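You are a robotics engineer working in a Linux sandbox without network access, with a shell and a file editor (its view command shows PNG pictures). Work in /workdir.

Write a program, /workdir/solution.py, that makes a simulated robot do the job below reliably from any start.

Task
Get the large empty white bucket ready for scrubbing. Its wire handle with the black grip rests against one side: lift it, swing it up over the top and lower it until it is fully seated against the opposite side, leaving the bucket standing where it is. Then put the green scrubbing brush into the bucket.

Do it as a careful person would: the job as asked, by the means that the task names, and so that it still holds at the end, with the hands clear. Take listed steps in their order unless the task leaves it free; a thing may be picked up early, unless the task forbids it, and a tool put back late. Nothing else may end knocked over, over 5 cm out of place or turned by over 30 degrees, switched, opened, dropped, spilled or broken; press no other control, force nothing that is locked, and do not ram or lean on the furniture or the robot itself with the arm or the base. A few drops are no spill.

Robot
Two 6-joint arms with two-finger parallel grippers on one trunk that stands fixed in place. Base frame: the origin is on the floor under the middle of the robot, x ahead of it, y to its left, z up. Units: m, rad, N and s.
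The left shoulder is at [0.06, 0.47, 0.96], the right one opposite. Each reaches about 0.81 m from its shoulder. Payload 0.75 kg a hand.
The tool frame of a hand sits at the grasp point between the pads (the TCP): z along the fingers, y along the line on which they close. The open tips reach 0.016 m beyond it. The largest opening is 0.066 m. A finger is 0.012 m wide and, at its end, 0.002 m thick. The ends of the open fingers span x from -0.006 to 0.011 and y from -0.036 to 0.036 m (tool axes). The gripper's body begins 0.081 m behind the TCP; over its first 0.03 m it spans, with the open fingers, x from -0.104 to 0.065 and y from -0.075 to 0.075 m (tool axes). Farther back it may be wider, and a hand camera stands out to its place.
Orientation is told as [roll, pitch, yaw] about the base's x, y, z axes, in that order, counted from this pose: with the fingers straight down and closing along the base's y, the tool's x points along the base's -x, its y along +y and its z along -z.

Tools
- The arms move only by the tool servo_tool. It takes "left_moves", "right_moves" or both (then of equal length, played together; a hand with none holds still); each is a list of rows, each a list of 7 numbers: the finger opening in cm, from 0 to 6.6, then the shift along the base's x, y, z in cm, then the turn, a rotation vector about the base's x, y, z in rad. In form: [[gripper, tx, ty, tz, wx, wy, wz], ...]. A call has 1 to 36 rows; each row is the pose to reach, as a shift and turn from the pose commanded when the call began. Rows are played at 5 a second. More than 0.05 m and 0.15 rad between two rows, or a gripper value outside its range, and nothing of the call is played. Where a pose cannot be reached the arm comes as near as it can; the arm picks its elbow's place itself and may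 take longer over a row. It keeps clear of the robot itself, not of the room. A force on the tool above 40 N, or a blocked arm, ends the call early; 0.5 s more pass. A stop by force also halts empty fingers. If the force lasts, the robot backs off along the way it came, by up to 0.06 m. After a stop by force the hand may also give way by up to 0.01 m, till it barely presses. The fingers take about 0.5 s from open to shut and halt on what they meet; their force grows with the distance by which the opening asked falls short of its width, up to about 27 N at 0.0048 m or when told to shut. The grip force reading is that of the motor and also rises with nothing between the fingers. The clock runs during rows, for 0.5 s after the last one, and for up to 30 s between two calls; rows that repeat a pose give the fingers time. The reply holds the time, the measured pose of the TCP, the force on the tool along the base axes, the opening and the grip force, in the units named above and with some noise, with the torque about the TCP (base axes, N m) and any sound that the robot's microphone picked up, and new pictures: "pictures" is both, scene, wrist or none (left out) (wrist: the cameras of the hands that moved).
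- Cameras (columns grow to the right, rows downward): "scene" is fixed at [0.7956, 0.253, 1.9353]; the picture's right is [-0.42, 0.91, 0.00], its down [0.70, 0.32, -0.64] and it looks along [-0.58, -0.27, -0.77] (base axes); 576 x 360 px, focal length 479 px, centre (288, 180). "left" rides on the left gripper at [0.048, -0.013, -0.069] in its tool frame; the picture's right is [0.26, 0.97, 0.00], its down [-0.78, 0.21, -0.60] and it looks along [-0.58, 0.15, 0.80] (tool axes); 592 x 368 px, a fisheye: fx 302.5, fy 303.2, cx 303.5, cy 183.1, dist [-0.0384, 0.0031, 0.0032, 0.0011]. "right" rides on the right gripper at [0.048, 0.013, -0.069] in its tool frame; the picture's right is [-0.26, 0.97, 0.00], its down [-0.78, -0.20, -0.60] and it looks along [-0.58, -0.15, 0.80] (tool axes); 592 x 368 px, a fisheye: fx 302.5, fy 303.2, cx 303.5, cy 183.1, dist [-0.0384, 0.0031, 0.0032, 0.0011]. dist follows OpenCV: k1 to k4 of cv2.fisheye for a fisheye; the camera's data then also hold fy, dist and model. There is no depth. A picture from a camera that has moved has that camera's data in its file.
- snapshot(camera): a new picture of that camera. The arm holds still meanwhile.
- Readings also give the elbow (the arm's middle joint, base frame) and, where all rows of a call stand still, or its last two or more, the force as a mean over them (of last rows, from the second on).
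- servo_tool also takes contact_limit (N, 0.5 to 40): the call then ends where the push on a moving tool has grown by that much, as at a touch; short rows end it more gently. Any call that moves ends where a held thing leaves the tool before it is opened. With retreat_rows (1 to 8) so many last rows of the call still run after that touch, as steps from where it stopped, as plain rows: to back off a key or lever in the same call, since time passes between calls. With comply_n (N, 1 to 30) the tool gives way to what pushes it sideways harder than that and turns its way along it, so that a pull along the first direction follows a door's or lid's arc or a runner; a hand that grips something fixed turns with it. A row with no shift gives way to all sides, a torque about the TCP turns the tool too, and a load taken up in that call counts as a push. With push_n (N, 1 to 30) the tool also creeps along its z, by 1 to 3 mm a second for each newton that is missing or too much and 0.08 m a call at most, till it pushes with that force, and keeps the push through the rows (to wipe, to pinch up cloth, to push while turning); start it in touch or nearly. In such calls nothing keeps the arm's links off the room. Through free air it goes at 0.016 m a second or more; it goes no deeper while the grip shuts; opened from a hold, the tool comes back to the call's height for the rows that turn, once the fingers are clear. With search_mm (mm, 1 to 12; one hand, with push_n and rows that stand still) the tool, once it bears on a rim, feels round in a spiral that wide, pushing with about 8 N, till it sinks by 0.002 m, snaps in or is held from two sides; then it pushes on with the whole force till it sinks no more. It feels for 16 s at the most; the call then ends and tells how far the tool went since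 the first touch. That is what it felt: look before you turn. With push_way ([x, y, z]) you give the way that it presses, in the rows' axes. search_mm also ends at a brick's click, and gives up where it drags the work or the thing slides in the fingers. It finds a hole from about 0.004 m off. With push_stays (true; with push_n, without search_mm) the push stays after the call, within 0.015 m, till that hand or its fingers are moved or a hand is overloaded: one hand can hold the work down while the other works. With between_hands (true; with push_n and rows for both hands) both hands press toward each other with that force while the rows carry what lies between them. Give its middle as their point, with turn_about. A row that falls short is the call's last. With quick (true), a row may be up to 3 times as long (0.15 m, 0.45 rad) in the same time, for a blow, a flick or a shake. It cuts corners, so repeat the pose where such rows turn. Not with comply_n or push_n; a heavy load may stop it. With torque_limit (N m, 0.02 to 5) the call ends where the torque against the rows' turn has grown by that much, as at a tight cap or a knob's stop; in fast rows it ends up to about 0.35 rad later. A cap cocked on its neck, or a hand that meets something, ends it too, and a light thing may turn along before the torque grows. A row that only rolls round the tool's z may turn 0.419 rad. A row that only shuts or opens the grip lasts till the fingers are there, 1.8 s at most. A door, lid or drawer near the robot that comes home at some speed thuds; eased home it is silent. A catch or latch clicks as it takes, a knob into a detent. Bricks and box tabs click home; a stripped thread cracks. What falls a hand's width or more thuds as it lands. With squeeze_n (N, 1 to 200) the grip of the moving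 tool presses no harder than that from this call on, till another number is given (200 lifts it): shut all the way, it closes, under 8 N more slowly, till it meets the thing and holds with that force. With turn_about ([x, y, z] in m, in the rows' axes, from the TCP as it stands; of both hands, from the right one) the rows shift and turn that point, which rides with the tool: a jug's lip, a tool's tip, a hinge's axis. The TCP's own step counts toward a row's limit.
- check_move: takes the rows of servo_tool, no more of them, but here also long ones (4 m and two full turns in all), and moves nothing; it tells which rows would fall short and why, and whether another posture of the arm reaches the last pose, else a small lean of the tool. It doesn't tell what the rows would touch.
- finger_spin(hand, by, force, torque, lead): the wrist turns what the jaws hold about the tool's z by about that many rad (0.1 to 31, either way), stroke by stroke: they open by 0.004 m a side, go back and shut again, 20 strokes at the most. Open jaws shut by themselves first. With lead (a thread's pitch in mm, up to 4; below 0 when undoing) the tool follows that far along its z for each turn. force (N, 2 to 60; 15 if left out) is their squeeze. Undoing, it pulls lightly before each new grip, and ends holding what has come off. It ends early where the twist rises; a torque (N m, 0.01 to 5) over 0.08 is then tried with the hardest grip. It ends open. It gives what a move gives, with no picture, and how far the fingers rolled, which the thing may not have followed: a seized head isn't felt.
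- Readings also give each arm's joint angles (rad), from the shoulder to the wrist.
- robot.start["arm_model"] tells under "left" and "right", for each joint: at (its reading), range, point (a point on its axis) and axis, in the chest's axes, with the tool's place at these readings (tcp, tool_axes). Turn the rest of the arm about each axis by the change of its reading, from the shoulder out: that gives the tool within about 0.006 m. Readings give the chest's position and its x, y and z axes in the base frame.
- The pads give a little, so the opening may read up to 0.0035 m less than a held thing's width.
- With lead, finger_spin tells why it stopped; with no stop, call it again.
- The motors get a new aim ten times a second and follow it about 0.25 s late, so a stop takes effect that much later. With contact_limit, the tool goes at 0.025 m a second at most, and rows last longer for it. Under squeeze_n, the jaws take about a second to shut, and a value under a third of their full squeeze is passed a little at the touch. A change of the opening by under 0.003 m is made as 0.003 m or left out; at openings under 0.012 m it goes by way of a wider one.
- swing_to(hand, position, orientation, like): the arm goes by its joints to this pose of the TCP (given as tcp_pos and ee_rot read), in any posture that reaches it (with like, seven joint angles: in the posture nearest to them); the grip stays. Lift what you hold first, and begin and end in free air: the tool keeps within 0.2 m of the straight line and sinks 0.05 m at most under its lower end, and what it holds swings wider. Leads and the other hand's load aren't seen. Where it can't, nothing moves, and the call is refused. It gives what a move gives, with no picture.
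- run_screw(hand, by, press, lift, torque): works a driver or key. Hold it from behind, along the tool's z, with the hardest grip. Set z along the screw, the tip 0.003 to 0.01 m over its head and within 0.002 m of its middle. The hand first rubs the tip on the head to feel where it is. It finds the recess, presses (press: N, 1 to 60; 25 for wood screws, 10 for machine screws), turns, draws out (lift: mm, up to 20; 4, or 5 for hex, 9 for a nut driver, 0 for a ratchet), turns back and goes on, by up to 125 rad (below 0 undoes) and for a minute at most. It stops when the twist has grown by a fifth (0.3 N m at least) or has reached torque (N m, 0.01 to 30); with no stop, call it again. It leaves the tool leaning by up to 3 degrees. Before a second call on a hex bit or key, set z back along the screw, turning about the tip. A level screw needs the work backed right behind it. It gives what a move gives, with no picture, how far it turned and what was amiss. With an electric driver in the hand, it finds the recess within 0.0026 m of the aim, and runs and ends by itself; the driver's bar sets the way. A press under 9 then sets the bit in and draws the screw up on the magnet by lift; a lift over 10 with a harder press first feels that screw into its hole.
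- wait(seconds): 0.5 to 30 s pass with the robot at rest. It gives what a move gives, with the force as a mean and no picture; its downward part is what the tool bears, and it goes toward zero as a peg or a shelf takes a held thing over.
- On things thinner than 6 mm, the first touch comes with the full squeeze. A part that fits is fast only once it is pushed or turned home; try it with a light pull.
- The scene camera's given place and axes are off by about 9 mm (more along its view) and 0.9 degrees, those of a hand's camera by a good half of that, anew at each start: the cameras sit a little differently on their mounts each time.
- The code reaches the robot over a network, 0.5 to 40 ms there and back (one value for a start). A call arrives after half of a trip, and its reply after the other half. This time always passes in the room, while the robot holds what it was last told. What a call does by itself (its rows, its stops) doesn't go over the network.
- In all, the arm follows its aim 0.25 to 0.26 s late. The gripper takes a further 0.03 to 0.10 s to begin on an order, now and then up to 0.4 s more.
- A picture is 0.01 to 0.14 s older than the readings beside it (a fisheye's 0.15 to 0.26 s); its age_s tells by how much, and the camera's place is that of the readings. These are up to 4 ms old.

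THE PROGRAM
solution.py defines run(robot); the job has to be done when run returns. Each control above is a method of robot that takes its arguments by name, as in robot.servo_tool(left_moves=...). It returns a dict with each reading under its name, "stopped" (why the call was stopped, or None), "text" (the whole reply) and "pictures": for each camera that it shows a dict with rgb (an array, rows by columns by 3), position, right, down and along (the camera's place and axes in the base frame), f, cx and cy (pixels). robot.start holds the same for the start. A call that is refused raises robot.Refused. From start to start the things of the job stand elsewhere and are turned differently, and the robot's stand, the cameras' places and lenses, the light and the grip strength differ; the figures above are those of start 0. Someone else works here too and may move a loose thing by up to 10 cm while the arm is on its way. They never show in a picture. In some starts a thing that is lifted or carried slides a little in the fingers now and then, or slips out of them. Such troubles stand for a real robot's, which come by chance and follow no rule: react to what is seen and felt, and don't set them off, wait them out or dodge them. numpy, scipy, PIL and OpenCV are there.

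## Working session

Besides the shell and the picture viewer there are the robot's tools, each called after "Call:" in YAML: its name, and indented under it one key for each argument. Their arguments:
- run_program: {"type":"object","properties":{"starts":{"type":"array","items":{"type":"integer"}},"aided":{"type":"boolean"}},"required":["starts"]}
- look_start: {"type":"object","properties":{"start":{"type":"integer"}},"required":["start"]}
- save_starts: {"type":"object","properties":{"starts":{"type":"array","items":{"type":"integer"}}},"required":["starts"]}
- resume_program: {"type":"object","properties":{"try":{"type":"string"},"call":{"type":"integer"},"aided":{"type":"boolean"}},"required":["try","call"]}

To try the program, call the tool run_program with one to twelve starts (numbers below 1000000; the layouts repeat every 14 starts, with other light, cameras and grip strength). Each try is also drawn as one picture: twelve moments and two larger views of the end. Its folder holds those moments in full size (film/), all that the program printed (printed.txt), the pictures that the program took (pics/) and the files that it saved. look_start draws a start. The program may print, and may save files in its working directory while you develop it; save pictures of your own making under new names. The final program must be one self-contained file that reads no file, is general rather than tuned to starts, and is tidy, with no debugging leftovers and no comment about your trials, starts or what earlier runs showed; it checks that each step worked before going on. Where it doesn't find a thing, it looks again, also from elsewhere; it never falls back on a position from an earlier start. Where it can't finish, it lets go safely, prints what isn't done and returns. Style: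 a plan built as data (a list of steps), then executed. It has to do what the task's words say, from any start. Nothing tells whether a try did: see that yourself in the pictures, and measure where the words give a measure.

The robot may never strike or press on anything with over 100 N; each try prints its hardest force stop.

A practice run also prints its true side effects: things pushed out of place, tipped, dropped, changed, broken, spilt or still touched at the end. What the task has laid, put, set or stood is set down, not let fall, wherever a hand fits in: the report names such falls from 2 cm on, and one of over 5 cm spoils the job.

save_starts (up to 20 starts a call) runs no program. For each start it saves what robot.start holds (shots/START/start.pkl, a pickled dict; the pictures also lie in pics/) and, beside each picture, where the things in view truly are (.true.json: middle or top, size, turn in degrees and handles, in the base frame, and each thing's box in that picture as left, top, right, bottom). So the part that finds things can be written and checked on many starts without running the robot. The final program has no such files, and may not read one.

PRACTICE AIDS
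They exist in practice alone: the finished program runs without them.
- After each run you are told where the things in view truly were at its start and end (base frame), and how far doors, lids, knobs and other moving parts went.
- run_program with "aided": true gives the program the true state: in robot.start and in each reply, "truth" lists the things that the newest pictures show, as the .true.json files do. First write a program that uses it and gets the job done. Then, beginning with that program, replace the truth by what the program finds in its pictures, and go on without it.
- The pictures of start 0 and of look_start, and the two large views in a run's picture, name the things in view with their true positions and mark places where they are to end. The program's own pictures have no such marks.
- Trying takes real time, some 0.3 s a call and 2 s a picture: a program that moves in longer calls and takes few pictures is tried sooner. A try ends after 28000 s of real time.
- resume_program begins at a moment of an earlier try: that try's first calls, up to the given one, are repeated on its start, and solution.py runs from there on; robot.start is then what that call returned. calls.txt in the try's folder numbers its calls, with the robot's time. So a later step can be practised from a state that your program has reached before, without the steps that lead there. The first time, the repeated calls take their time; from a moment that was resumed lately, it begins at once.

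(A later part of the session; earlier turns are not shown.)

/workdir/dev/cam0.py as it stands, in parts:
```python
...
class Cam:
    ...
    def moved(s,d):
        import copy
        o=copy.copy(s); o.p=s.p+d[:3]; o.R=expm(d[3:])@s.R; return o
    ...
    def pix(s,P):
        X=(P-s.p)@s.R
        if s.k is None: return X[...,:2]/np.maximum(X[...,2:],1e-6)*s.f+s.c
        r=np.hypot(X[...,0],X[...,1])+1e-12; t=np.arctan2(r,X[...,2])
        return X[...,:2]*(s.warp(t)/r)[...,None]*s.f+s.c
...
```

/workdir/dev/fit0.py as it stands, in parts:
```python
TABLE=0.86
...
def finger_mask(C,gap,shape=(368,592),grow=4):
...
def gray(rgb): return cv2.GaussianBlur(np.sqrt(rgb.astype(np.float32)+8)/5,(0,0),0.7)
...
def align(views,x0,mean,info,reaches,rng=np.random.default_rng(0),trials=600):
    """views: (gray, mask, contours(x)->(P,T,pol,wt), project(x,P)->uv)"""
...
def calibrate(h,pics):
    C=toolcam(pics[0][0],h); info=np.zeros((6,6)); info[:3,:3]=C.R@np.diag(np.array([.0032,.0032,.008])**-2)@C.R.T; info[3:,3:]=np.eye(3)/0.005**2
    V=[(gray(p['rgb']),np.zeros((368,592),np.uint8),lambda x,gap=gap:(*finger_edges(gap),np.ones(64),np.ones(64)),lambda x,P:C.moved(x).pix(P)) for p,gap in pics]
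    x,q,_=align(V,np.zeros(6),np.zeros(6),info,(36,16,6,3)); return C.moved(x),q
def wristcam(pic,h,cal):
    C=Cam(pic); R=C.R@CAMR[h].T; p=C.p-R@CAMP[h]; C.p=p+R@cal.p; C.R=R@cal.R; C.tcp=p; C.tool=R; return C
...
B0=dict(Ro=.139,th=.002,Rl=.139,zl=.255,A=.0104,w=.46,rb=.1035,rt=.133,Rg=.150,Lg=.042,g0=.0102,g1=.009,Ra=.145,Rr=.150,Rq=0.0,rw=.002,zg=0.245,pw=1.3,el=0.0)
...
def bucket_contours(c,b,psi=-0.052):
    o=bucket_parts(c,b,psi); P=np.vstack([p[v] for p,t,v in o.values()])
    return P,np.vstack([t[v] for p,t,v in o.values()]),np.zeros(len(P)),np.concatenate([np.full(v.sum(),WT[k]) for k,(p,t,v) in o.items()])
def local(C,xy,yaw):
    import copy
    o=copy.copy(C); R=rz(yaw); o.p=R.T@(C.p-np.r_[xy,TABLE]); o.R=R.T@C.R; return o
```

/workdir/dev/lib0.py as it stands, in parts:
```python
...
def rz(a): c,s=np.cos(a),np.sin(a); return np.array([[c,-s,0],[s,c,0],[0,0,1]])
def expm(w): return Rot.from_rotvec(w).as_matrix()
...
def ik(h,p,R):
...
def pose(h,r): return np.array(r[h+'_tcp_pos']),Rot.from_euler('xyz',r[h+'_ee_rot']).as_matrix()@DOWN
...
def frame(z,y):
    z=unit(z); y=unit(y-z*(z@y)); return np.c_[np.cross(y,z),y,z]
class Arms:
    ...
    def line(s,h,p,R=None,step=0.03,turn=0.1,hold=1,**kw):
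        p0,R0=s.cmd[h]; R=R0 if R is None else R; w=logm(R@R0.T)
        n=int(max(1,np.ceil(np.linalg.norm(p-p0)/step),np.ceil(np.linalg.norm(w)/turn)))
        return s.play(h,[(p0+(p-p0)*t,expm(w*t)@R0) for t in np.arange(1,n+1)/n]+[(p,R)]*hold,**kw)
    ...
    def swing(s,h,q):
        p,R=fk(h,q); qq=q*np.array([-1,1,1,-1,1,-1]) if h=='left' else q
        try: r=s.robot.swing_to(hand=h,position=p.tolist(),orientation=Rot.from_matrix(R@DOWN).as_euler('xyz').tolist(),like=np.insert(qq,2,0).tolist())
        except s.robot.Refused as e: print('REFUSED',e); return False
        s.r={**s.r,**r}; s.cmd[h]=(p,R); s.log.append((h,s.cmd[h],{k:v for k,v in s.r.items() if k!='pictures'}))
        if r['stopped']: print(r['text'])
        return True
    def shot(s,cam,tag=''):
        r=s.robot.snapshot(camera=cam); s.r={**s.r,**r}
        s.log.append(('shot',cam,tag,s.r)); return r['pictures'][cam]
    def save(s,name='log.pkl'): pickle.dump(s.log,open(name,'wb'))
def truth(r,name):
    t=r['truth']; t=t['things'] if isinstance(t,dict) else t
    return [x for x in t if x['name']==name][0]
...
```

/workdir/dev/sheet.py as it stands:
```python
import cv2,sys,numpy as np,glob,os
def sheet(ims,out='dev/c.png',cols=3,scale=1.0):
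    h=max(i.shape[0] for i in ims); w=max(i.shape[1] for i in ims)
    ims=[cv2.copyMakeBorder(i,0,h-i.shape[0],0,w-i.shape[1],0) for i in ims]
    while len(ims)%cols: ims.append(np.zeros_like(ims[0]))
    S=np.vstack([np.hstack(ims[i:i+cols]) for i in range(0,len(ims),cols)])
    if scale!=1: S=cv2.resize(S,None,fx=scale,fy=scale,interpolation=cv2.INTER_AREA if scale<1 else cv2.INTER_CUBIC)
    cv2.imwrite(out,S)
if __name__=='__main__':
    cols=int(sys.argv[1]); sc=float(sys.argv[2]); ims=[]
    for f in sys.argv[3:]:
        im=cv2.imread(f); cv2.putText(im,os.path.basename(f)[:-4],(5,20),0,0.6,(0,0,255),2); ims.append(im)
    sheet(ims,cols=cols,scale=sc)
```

View /workdir/dev/c.png

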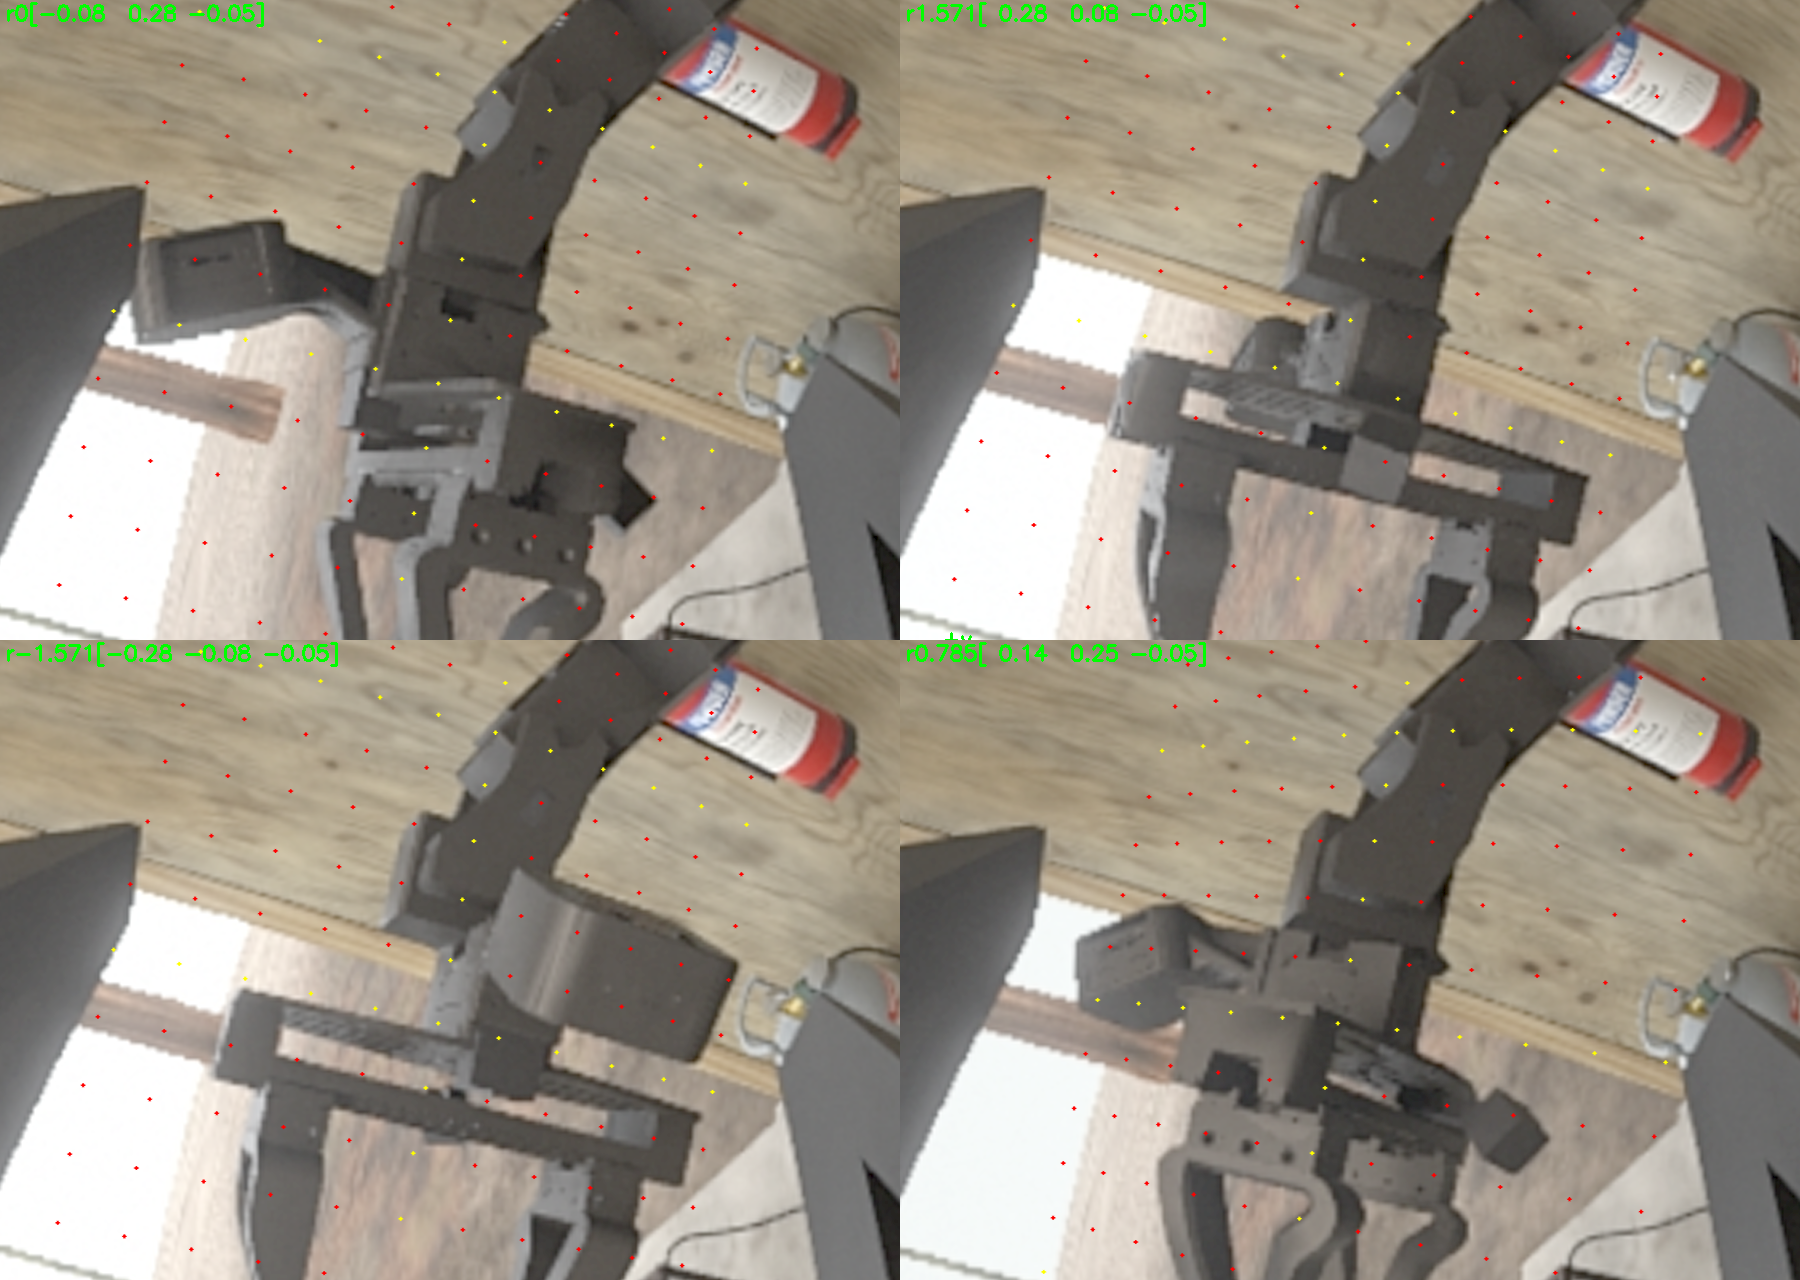

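```bash
cd /workdir; python3 - <<'E'
import pickle,re
s=open('dev/fit0.py').read()
s=re.sub(r"B0=dict\(.*\)\n","B0=dict(Ro=.1398,th=.0032,Rl=.1402,zl=.2576,A=.0103,w=.448,pw=1.24,rb=.1038,rt=.1345,Rg=.146,Lg=.042,g0=.0102,g1=.0086,Ra=.1471,Rr=.1472,Rq=-.0007,rw=.0017,zg=0.245,el=0.0)\n",s,1)
open('dev/fit0.py','w').write(s)
E
cat > dev/e2.py <<'E'
def run(robot):
    np.set_printoptions(suppress=True,linewidth=200)
    A=Arms(robot); b=truth(robot.start,'bucket'); xy=np.array(b['centre'][:2]); yaw=np.radians(b['yaw']-90); Ry=rz(yaw); O=np.r_[xy,TABLE]
    h,s,phi,g0,g1='left',-1,.7,1.0,.7
    cal,q=calibrate(h,[(robot.start['pictures'][h],0.066)]); print('cal',q)
    st=dict(dp=np.zeros(3),x=np.zeros(6),dR=np.eye(3))
    def tool(psi,rad,gap,back=0.,lift=0.):
        e=np.array([np.cos(psi),0,np.sin(psi)]); n=np.array([-np.sin(psi),0,np.cos(psi)]); a=np.array([0,s,0.]); g=g0+(g1-g0)*np.clip((psi-.3)/2.5,0,1)
        z=-(np.sin(g)*a+np.cos(g)*e); R=frame(z,n)
        if R[:,0]@e>0: R=frame(z,-n)
        tip=0.245*UP+rad*(np.cos(phi)*e+np.sin(phi)*a)+n*lift
        return O+Ry@(tip-R@[0.0039,0,0.016+back]),Ry@R
    def look(tag,psi=-.052,wide=False):
        pic=A.shot(h,tag); W=wristcam(pic,h,cal); C=local(W,xy,yaw); gap=A.r[h+'_finger_gap']
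        sig=np.array([.008]*3+[.03]*3+[.15]) if wide else np.array([.004]*3+[.015]*3+[.15])
        m=np.r_[st['x'],psi]
        def proj(x,P): return C.moved(x[:6]).pix(P)
        x,q,H=align([(gray(C.rgb),finger_mask(cal,gap),lambda x:bucket_contours(C.moved(x[:6]).p,B0,np.radians(90-truth(A.r,'bucket handle')['now'])),proj)],m,m,np.diag(sig**-2),(30,20,12,6,3),trials=1000)
        st['x']=x[:6]; dR=Ry@expm(x[3:6])@Ry.T; tcp=W.p+Ry@x[:3]+dR@(W.tcp-W.p); st['dp']=tcp-W.tcp; st['dR']=dR
        tips=np.array([Ry.T@(tcp+dR@W.tool@np.array([xx,y*gap/2,.016])-O) for y in (1,-1) for xx in(-.001,.0088)]); tips=tips[np.argsort(tips[:,2])]
        print(tag,'q %.2f'%q,'dp',(st['dp']*1000).round(1),'rot',np.degrees(x[3:6]).round(1),'low r',(np.hypot(*tips[:2,:2].T)*1000).round(1),'z',(tips[[0,2],2]*1000).round(1),'| handle',truth(A.r,'bucket handle')['now'],truth(A.r,'bucket')['centre'],truth(A.r,'bucket')['yaw'],truth(A.r,'bucket')['tilt'])
    def go(p,R,n=3,**kw):
        pr=p-st['dp']; Rr=st['dR'].T@R
        for i in range(n):
            pm,Rm=pose(h,A.r); e=pr-pm
            if i and np.linalg.norm(e)<0.001: break
            A.line(h,A.cmd[h][0]+e,Rr@Rm.T@A.cmd[h][1],step=.01,turn=.08,**kw)
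            print('    err',((pose(h,A.r)[0]-pr)*1000).round(1),'lag',((pose(h,A.r)[0]-A.cmd[h][0])*1000).round(1),A.r[h+'_contact_force'])
    p,R=tool(-.052,.143,0,back=.07,lift=.03); q=[q for q in ik(h,p,R) if q[4]>0][0]; print(q)
    A.swing(h,q); look('far',wide=True)
    go(*tool(-.052,.143,0,back=.025),n=1); look('near')
    go(*tool(-.052,.1445,0),grip=3.0); look('at')
    go(*tool(-.052,.1445,0)); look('at2')
    for psi in (.1,.2,.3,.45):
        go(*tool(psi,.1445,0),n=1); look('psi%.2f'%psi)
    go(*tool(.7,.135,0),n=1); look('psi.7')
    go(*tool(.7,.135,0),n=1,grip=6.6); look('opened')
    go(*tool(.7,.135,0),n=1,grip=2.0); look('closed')
    for psi in (1.,1.3,1.6,1.9,2.2,2.5):
        go(*tool(psi,.13,0),n=1); look('psi%.2f'%psi)
    go(*tool(2.7,.138,0),n=1,grip=3.0); look('2.7')
    go(*tool(2.7,.1445,0)); look('2.7')
    for psi in (2.85,3.,3.1,3.2):
        go(*tool(psi,.1445,0),n=1); look('psi%.2f'%psi)
    go(*tool(3.2,.1445,0,back=.05),n=1,grip=6.6); look('out')
    A.save()
E
cat dev/lib0.py dev/cam0.py dev/edge0.py dev/fit0.py dev/e2.py > solution.py
```

```text
<stdin>:3: DeprecationWarning: 'count' is passed as positional argument
```

Call:
run_program:
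  starts: [13]
  aided: true

```text
start 13: the program ran to its end; ended at 41 s after 54 calls; force stops 0; side effects: bucket was pushed out of place; picture: runs/009_start13/film.png
truly, at the start (base frame, m): bucket handle middle [0.399, -0.108, 1.098], turned to 93.0 degrees (shut 93.0, open -93.0); scrubbing brush middle [0.41, 0.336, 0.902], turned 101.0 degrees; bucket middle [0.46, 0.01, 0.992], turned -27.0 degrees; wooden spoon middle [0.545, 0.589, 0.868], turned 88.0 degrees; bench burner knob middle [0.632, 0.428, 0.923], turned to 0.0 degrees (shut 0.0, open 160.0)
truly, at the end (base frame, m): bucket handle middle [0.484, -0.208, 1.098], turned to 93.0 degrees (shut 93.0, open -93.0); scrubbing brush middle [0.41, 0.336, 0.902], turned 101.0 degrees; bucket middle [0.464, -0.076, 0.992], turned 9.0 degrees; bench burner spark button middle [0.634, 0.32, 0.923], slid to -0.0 (shut 0.0, open 0.006)
truly, parts that move: bucket handle turns from 93 (shut) to -93 (open) degrees: 93 at the start, 93 to 93 on the way, 93 at the end; bench burner knob turns from 0 (shut) to 160 (open) degrees: 0 at the start, 0 to 0 on the way, 0 at the end; bench burner spark button slides from 0 (shut) to 6 (open) mm: -0 at the start, -0 to -0 on the way, -0 at the end
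.8 -0.1  2.2] lag [  1.4  -9.3 -23.4] [7.7, -27.3, 15.0]
psi1.30 q 0.57 dp [-3.  23.9 12. ] rot [-0.1  4.3  0.6] low r [87.9 85.9] z [335.9 343.1] | handle 93.0 [0.464, -0.076, 0.992] 9.0 0
    err [1.5 0.8 2.3] lag [  3.   -8.4 -21.1] [6.6, -15.0, 9.7]
psi1.60 q 0.48 dp [ 3.2 24.9 10.8] rot [0.  5.  0.9] low r [83.3 80.7] z [341.9 349.2] | handle 93.0 [0.464, -0.076, 0.992] 9.0 0
    err [1.5 0.9 1.2] lag [  4.4  -7.5 -20. ] [11.2, -16.6, 12.7]
psi1.90 q 0.45 dp [ 2.  21.9  8.4] rot [0.2 4.6 0.5] low r [94.6 89.7] z [331.4 338.4] | handle 93.0 [0.464, -0.076, 0.992] 9.0 0
    err [1.1 1.8 1.9] lag [  5.5  -5.7 -18. ] [13.1, -12.1, 10.2]
psi2.20 q 0.32 dp [ 1.9 21.5  9.1] rot [0.4 5.1 0.4] low r [109.8 107.1] z [319.3 331.3] | handle 93.0 [0.464, -0.076, 0.992] 9.0 0
    err [-0.3  1.8  1.7] lag [  5.3  -3.8 -16.3] [12.9, -10.1, 5.2]
psi2.50 q 0.30 dp [ 1.1 20.1  7.2] rot [-0.4  4.8  0.2] low r [121.7 120.5] z [294.3 310.7] | handle 93.0 [0.464, -0.076, 0.992] 9.0 0
    err [-2.4  0.9  7. ] lag [ 2.9 -2.9 -9.3] [7.9, -6.3, 4.7]
2.7 q 0.38 dp [-1.4 15.3  3.7] rot [-2.   3.7 -0.1] low r [133.8 133. ] z [278.4 306.2] | handle 93.0 [0.464, -0.076, 0.992] 9.0 0
    err [ 0.4  0.2 -2.3] lag [  3.3  -2.7 -11.6] [10.0, -5.0, 5.1]
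    err [ 0.9  0.5 -4.2] lag [  4.3  -2.3 -15.8] [6.7, 0.3, -2.6]
    err [ 1.6  0.7 -3.2] lag [  5.9  -1.6 -19. ] [10.6, -3.7, 0.8]
2.7 q 0.34 dp [-3.  12.9  3.8] rot [-2.1  3.4 -0.5] low r [140.6 140.1] z [273.8 301.3] | handle 93.0 [0.464, -0.076, 0.992] 9.0 0
    err [-5.7  0.1 16.7] lag [ 0.2 -1.5 -2.3] [1.1, -1.8, 7.6]
psi2.85 q 0.34 dp [-3.8  9.7  1.5] rot [-2.7  3.1 -0.6] low r [143.5 143. ] z [275.8 304.9] | handle 93.0 [0.464, -0.076, 0.992] 9.0 0
    err [-0.4  0.2  0.4] lag [-0.2 -1.3 -1.9] [1.9, -2.8, 7.2]
psi3.00 q 0.53 dp [-3.3  7.2 -9.2] rot [-0.6  1.5 -0.7] low r [142.8 142.9] z [235.  265.2] | handle 93.0 [0.464, -0.076, 0.992] 9.0 0
    err [-0.5  0.2 -0.8] lag [-0.7 -1.1 -2.7] [1.4, -2.5, 5.2]
psi3.10 q 0.54 dp [-2.1  3.7 -7.3] rot [-0.5  1.8 -0.8] low r [142.1 142.2] z [234.9 265.2] | handle 93.0 [0.464, -0.076, 0.992] 9.0 0
    err [ 0.5 -0.5 -0.2] lag [-0.2 -1.7 -2.9] [3.4, -2.7, 6.4]
psi3.20 q 0.46 dp [-1.9  4.9 -0.6] rot [-0.5  1.7 -0.7] low r [144.8 144.8] z [229.4 259.7] | handle 93.0 [0.464, -0.076, 0.992] 9.0 0
    err [  4.1  -0.1 -10. ] lag [  3.9  -1.8 -12.9] [13.2, -5.2, -2.8]
out q 0.17 dp [-0.9  2.6  3.7] rot [ 0.6  2.3 -0.7] low r [190.1 189.9] z [197.3 263. ] | handle 93.0 [0.464, -0.076, 0.992] 9.0 0
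```

```bash
cd /workdir; R=runs/009_start13; head -32 $R/printed.txt; python3 dev/sheet.py 3 0.85 $(ls $R/pics/*_left.png | sed -n '2,10p')
```

```text
cal 0.8869036659997231
[-1.60079893  0.75897689  0.86386818  1.59233812  1.70098827 -0.00506296]
far q 0.37 dp [-10.6   4.6   5.5] rot [-3.2 -0.2 -1.2] low r [220.7 219. ] z [229.2 294.8] | handle 93.0 [0.436, -0.075, 0.992] 11.0 0
    err [-3.9 -0.7  5.9] lag [-2.7 -0.5 -3.9] [-1.4, -8.0, 6.8]
near q 0.08 dp [-7.4  4.7  5.3] rot [-3.2 -0.9 -1.1] low r [167.5 164.9] z [211.7 277.4] | handle 93.0 [0.439, -0.075, 0.992] 11.0 0
    err [-1.2 -0.5  0.1] lag [-3.9 -1.  -3.8] [-2.8, -3.6, 4.6]
    err [ 0.8 -0.1 -2. ] lag [-3.1 -1.1 -5.8] [-3.7, 7.8, 3.3]
    err [ 0.9 -0.1 -2.1] lag [-2.1 -1.2 -8. ] [-2.9, 15.7, 0.7]
at q 0.23 dp [-6.6  8.2  3.9] rot [-3.4 -1.4 -0. ] low r [142.2 139.7] z [220.8 250.8] | handle 93.0 [0.462, -0.077, 0.992] 9.0 0
    err [ 1.9  0.7 -2.4] lag [ -0.3  -0.5 -10.4] [-1.9, 2.8, 1.8]
    err [ 1.4 -0.1 -2.7] lag [  1.1  -0.6 -13.1] [-1.2, 10.0, -0.3]
    err [ 1.  -0.4 -2.8] lag [  2.   -1.  -15.9] [-1.0, 5.9, -1.1]
at2 q 0.25 dp [-4.4  6.9  4.2] rot [-3.2 -1.9 -0.2] low r [143.2 140.2] z [221.8 251.6] | handle 93.0 [0.462, -0.078, 0.992] 10.0 0
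    err [ -1.   -5.  -15.8] lag [  1.   -6.1 -31.8] [0.3, 2.0, -7.8]
psi0.10 q 0.23 dp [-4.2  5.6  5.1] rot [-2.9 -1.7 -0.4] low r [146.4 149.7] z [227.  256.7] | handle 93.0 [0.462, -0.078, 0.992] 10.0 0
    err [-1.7 -2.1  1.4] lag [ -0.7  -8.2 -30.3] [-2.3, 4.3, -7.1]
psi0.20 q 0.30 dp [-5.3  3.7  6. ] rot [-3.9 -1.1 -0.6] low r [147.8 150.7] z [254.2 283.4] | handle 93.0 [0.462, -0.078, 0.992] 10.0 0
    err [-0.7 -1.6  3.3] lag [ -1.3  -9.8 -27. ] [0.0, -17.9, -0.4]
psi0.30 q 0.39 dp [-7.7  2.3 12.7] rot [-0.9 -1.1 -0.8] low r [145.7 148.6] z [273.  301.3] | handle 93.0 [0.462, -0.077, 0.992] 10.0 0
    err [-0.  -0.9 -3.5] lag [ -1.3 -10.7 -30.6] [-0.1, 2.8, -9.3]
psi0.45 q 0.39 dp [-8.2  2.2 17.6] rot [ 0.1 -1.2 -0.9] low r [140.3 142.3] z [279.7 306.5] | handle 93.0 [0.464, -0.076, 0.992] 9.0 0
    err [2.  1.5 2.9] lag [  0.6  -9.2 -27.6] [2.0, -16.3, 1.2]
psi.7 q 0.34 dp [-9.3  5.8 16.4] rot [-0.1  0.5 -0.9] low r [120.9 120.9] z [299.5 322.7] | handle 93.0 [0.464, -0.076, 0.992] 9.0 0
    err [0.3 3.2 3.2] lag [  0.9  -5.9 -24.4] [-2.4, 9.0, -8.8]
opened q 0.44 dp [-8.5 10.6 14. ] rot [-0.3  1.7 -0.2] low r [127.5 127.8] z [284.8 336. ] | handle 93.0 [0.464, -0.076, 0.992] 9.0 0
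    err [0.1 2.5 7. ] lag [  1.   -3.4 -17.4] [-3.7, 16.9, -10.3]
closed q 0.33 dp [-8.7 15.3 13.4] rot [-1.2  2.3 -0.6] low r [119.8 119.6] z [307.8 323.3] | handle 93.0 [0.464, -0.076, 0.992] 9.0 0
    err [-0.3 -5.7 -8.2] lag [  0.7  -9.1 -25.6] [6.0, -24.2, 9.3]
psi1.00 q 0.31 dp [-8.8 13.9 13. ] rot [-0.3  2.1 -0.7] low r [106.5 104.7] z [312.1 323.2] | handle 93.0 [0.464, -0.076, 0.992] 9.0 0
    err [ 0.8 -0.1  2.2] lag [  1.4  -9.3 -23.4] [7.7, -27.3, 15.0]
psi1.30 q 0.57 dp [-3.  23.9 12. ] rot [-0.1  4.3  0.6] low r [87.9 85.9] z [335.9 343.1] | handle 93.0 [0.464, -0.076, 0.992] 9.0 0
    err [1.5 0.8 2.3] lag [  3.   -8.4 -21.1] [6.6, -15.0, 9.7]
```

View /workdir/dev/c.png

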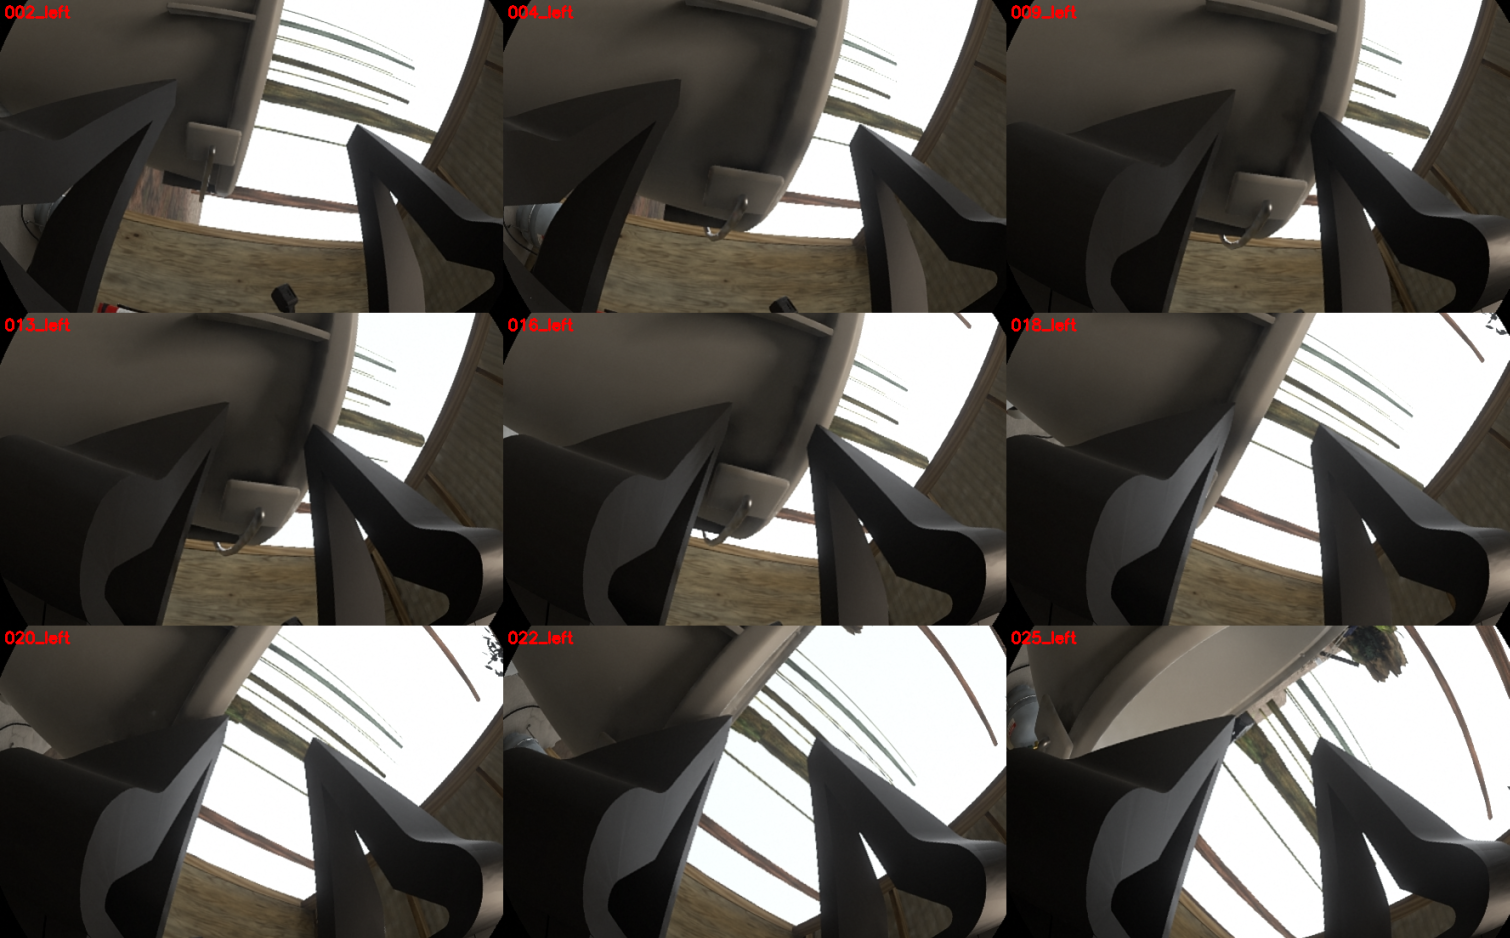

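```bash
cd /workdir; ls; ls dev runs; wc -l dev/*.py; cat dev/lib0.py
```

```text
dev
pics
runs
shots
solution.py
start0
dev:
ba.pkl
ba.py
c.png
cam0.py
crop.py
e1.py
e2.py
edge0.py
fing.py
fit0.py
kin0.py
lib0.py
m_left_0.png
m_left_1.png
m_right_0.png
m_right_1.png
m_scene_0.png
m_scene_1.png
mont.py
sheet.py
t.py
zoom.py

runs:
002_start1
003_start0
004_start0
005_start13
008_start13
009_start13
   45 dev/ba.py
   26 dev/cam0.py
   12 dev/crop.py
   13 dev/e1.py
   46 dev/e2.py
   21 dev/edge0.py
   56 dev/fing.py
  108 dev/fit0.py
   13 dev/kin0.py
  101 dev/lib0.py
   17 dev/mont.py
   13 dev/sheet.py
   16 dev/t.py
   15 dev/zoom.py
  502 total
import numpy as np, cv2, pickle
from scipy.spatial.transform import Rotation as Rot
SIDE={'left':1.0,'right':-1.0}
L1,L2,L3,BEND=0.30585,0.3,0.2,0.19595
LO=np.array([-3.054,-1.815,0.035,-3.054,-1.8326,-3.054]); HI=np.array([3.054,1.2217,3.1067,3.054,2.199,3.054])
DOWN=np.diag([-1.,1,-1]); UP=np.array([0,0,1.])
def unit(v): v=np.asarray(v,float); return v/np.linalg.norm(v)
def rx(a): c,s=np.cos(a),np.sin(a); return np.array([[1,0,0],[0,c,-s],[0,s,c]])
def ry(a): c,s=np.cos(a),np.sin(a); return np.array([[c,0,s],[0,1,0],[-s,0,c]])
def rz(a): c,s=np.cos(a),np.sin(a); return np.array([[c,-s,0],[s,c,0],[0,0,1]])
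def expm(w): return Rot.from_rotvec(w).as_matrix()
def logm(R): return Rot.from_matrix(R).as_rotvec()
def shoulder(h): return np.array([0.06,0.47*SIDE[h],0.96])
def fk(h,q,full=False):
    S=shoulder(h); R=rz(q[0]); E=S+R@ry(q[1]+BEND)@UP*L1
    R=R@ry(q[1]+q[2]); W=E+R[:,2]*L2; R=R@rz(q[3])@ry(q[4])@rz(q[5])
    return (W+R[:,2]*L3,R,E,W) if full else (W+R[:,2]*L3,R)
def ik(h,p,R):
    W=p-R[:,2]*L3-shoulder(h); D=np.linalg.norm(W)
    if D>L1+L2-0.002 or D<0.1: return []
    q0=np.arctan2(W[1],W[0]); lean=np.arctan2(np.hypot(W[0],W[1]),W[2])
    q1=lean-np.arccos((L1*L1+D*D-L2*L2)/(2*L1*D))-BEND
    q2=np.pi-np.arccos((L1*L1+L2*L2-D*D)/(2*L1*L2))+BEND
    M=(rz(q0)@ry(q1+q2)).T@R; out=[]
    for s in (1,-1):
        q=np.array([q0,q1,q2,np.arctan2(s*M[1,2],s*M[0,2]),s*np.arccos(np.clip(M[2,2],-1,1)),np.arctan2(s*M[2,1],-s*M[2,0])])
        if (q>LO+0.05).all() and (q<HI-0.05).all(): out.append(q)
    return out
def joints(h,r):
    q=np.array(r[h+'_joint angles'])[[0,1,3,4,5,6]]
    return q*np.array([-1,1,1,-1,1,-1]) if h=='left' else q
def pose(h,r): return np.array(r[h+'_tcp_pos']),Rot.from_euler('xyz',r[h+'_ee_rot']).as_matrix()@DOWN
CAMP={'left':np.array([0.048,-0.013,-0.069]),'right':np.array([0.048,0.013,-0.069])}
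def _cr(s):
    a=unit([-0.577,0.153*s,0.802]); r=unit([0.256*s,0.967,0]); r=unit(r-a*(a@r)); return np.c_[r,np.cross(a,r),a]
CAMR={'left':_cr(1),'right':_cr(-1)}
def frame(z,y):
    z=unit(z); y=unit(y-z*(z@y)); return np.c_[np.cross(y,z),y,z]
class Arms:
    def __init__(s,robot):
        s.robot=robot; s.r=robot.start; s.cmd={h:pose(h,s.r) for h in SIDE}; s.grip={h:s.r[h+'_finger_gap']*100 for h in SIDE}; s.log=[]
        s.grip={h:min(6.6,max(0,g)) for h,g in s.grip.items()}
    def play(s,h,poses,grip=None,**kw):
        if grip is not None: s.grip[h]=grip
        while poses:
            p0,R0=s.cmd[h]; n=0; rows=[]
            for p,R in poses[:36]:
                w=logm(R@R0.T)
                if np.linalg.norm(w)>2.6: break
                rows.append([float(v) for v in [s.grip[h],*((p-p0)*100),*w]])
            s.r={**s.r,**s.robot.servo_tool(**{h+'_moves':rows},**kw)}
            s.cmd[h]=poses[len(rows)-1]; poses=poses[len(rows):]
            s.log.append((h,s.cmd[h],{k:v for k,v in s.r.items() if k!='pictures'}))
            if s.r['stopped'] or 'out of reach' in s.r['text']:
                print('STOP',[l for l in s.r['text'].split('\n') if 'stop' in l or 'reach' in l]); s.cmd[h]=pose(h,s.r); return False
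        return True
    def line(s,h,p,R=None,step=0.03,turn=0.1,hold=1,**kw):
        p0,R0=s.cmd[h]; R=R0 if R is None else R; w=logm(R@R0.T)
        n=int(max(1,np.ceil(np.linalg.norm(p-p0)/step),np.ceil(np.linalg.norm(w)/turn)))
        return s.play(h,[(p0+(p-p0)*t,expm(w*t)@R0) for t in np.arange(1,n+1)/n]+[(p,R)]*hold,**kw)
    def jmove(s,h,q,**kw):
        qm=joints(h,s.r); c=ik(h,*s.cmd[h]); q0=min(c,key=lambda x:abs(x-qm).sum()) if c else qm
        n=2
        while True:
            P=[fk(h,q0+(q-q0)*t) for t in np.arange(0,n+1)/n]
            if all(np.linalg.norm(a[0]-b[0])<0.04 and np.linalg.norm(logm(a[1]@b[1].T))<0.13 for a,b in zip(P,P[1:])): break
            n+=1
        return s.play(h,P[1:]+P[-1:],**kw)
    def swing(s,h,q):
        p,R=fk(h,q); qq=q*np.array([-1,1,1,-1,1,-1]) if h=='left' else q
        try: r=s.robot.swing_to(hand=h,position=p.tolist(),orientation=Rot.from_matrix(R@DOWN).as_euler('xyz').tolist(),like=np.insert(qq,2,0).tolist())
        except s.robot.Refused as e: print('REFUSED',e); return False
        s.r={**s.r,**r}; s.cmd[h]=(p,R); s.log.append((h,s.cmd[h],{k:v for k,v in s.r.items() if k!='pictures'}))
        if r['stopped']: print(r['text'])
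        return True
    def shot(s,cam,tag=''):
        r=s.robot.snapshot(camera=cam); s.r={**s.r,**r}
        s.log.append(('shot',cam,tag,s.r)); return r['pictures'][cam]
    def save(s,name='log.pkl'): pickle.dump(s.log,open(name,'wb'))
def truth(r,name):
    t=r['truth']; t=t['things'] if isinstance(t,dict) else t
    return [x for x in t if x['name']==name][0]
GRIPBOX=np.array([[x,y,z] for x in(-0.104,-0.02,0.065) for y in(-0.075,0,0.075) for z in(-0.081,-0.14)]+[[0,y,z] for y in(-0.036,0.036) for z in (0.016,-0.03)]+[[0,0,-0.2]])
def clearance(h,q,c):
    p,R,E,W=fk(h,q,True); P=np.vstack([p+GRIPBOX@R.T]); A=E+(W-E)*np.linspace(0,1,7)[:,None]
    def d(P):
        a=np.hypot(P[:,0]-c[0],P[:,1]-c[1])-0.155; b=P[:,2]-1.125
        return np.minimum(np.hypot(np.maximum(a,0),np.maximum(b,0))+np.minimum(np.maximum(a,b),0),np.minimum(P[:,2]-0.96,np.hypot(P[:,0]+0.1,P[:,1])-0.1)).min()
    return min(d(P),d(A)-0.035)
def look_q(h,campos,target,q0,c):
    best=None; a=unit(target-campos)
    for roll in np.arange(0,6.28,0.1):
        F=frame(a,np.array([np.cos(1.1),np.sin(1.1),0.3]))@rz(roll)@rx(-0.12)
        R=F@CAMR[h].T; p=campos-R@CAMP[h]
        for q in ik(h,p,R):
            if abs(q[4])<0.3: continue
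            cl=min(clearance(h,q0+(q-q0)*t,c) for t in np.linspace(0.05,1,14))
            if cl<0.02: continue
            cost=abs(q-q0).sum()
            if best is None or cost<best[0]: best=(cost,q)
    return None if best is None else best[1]
```

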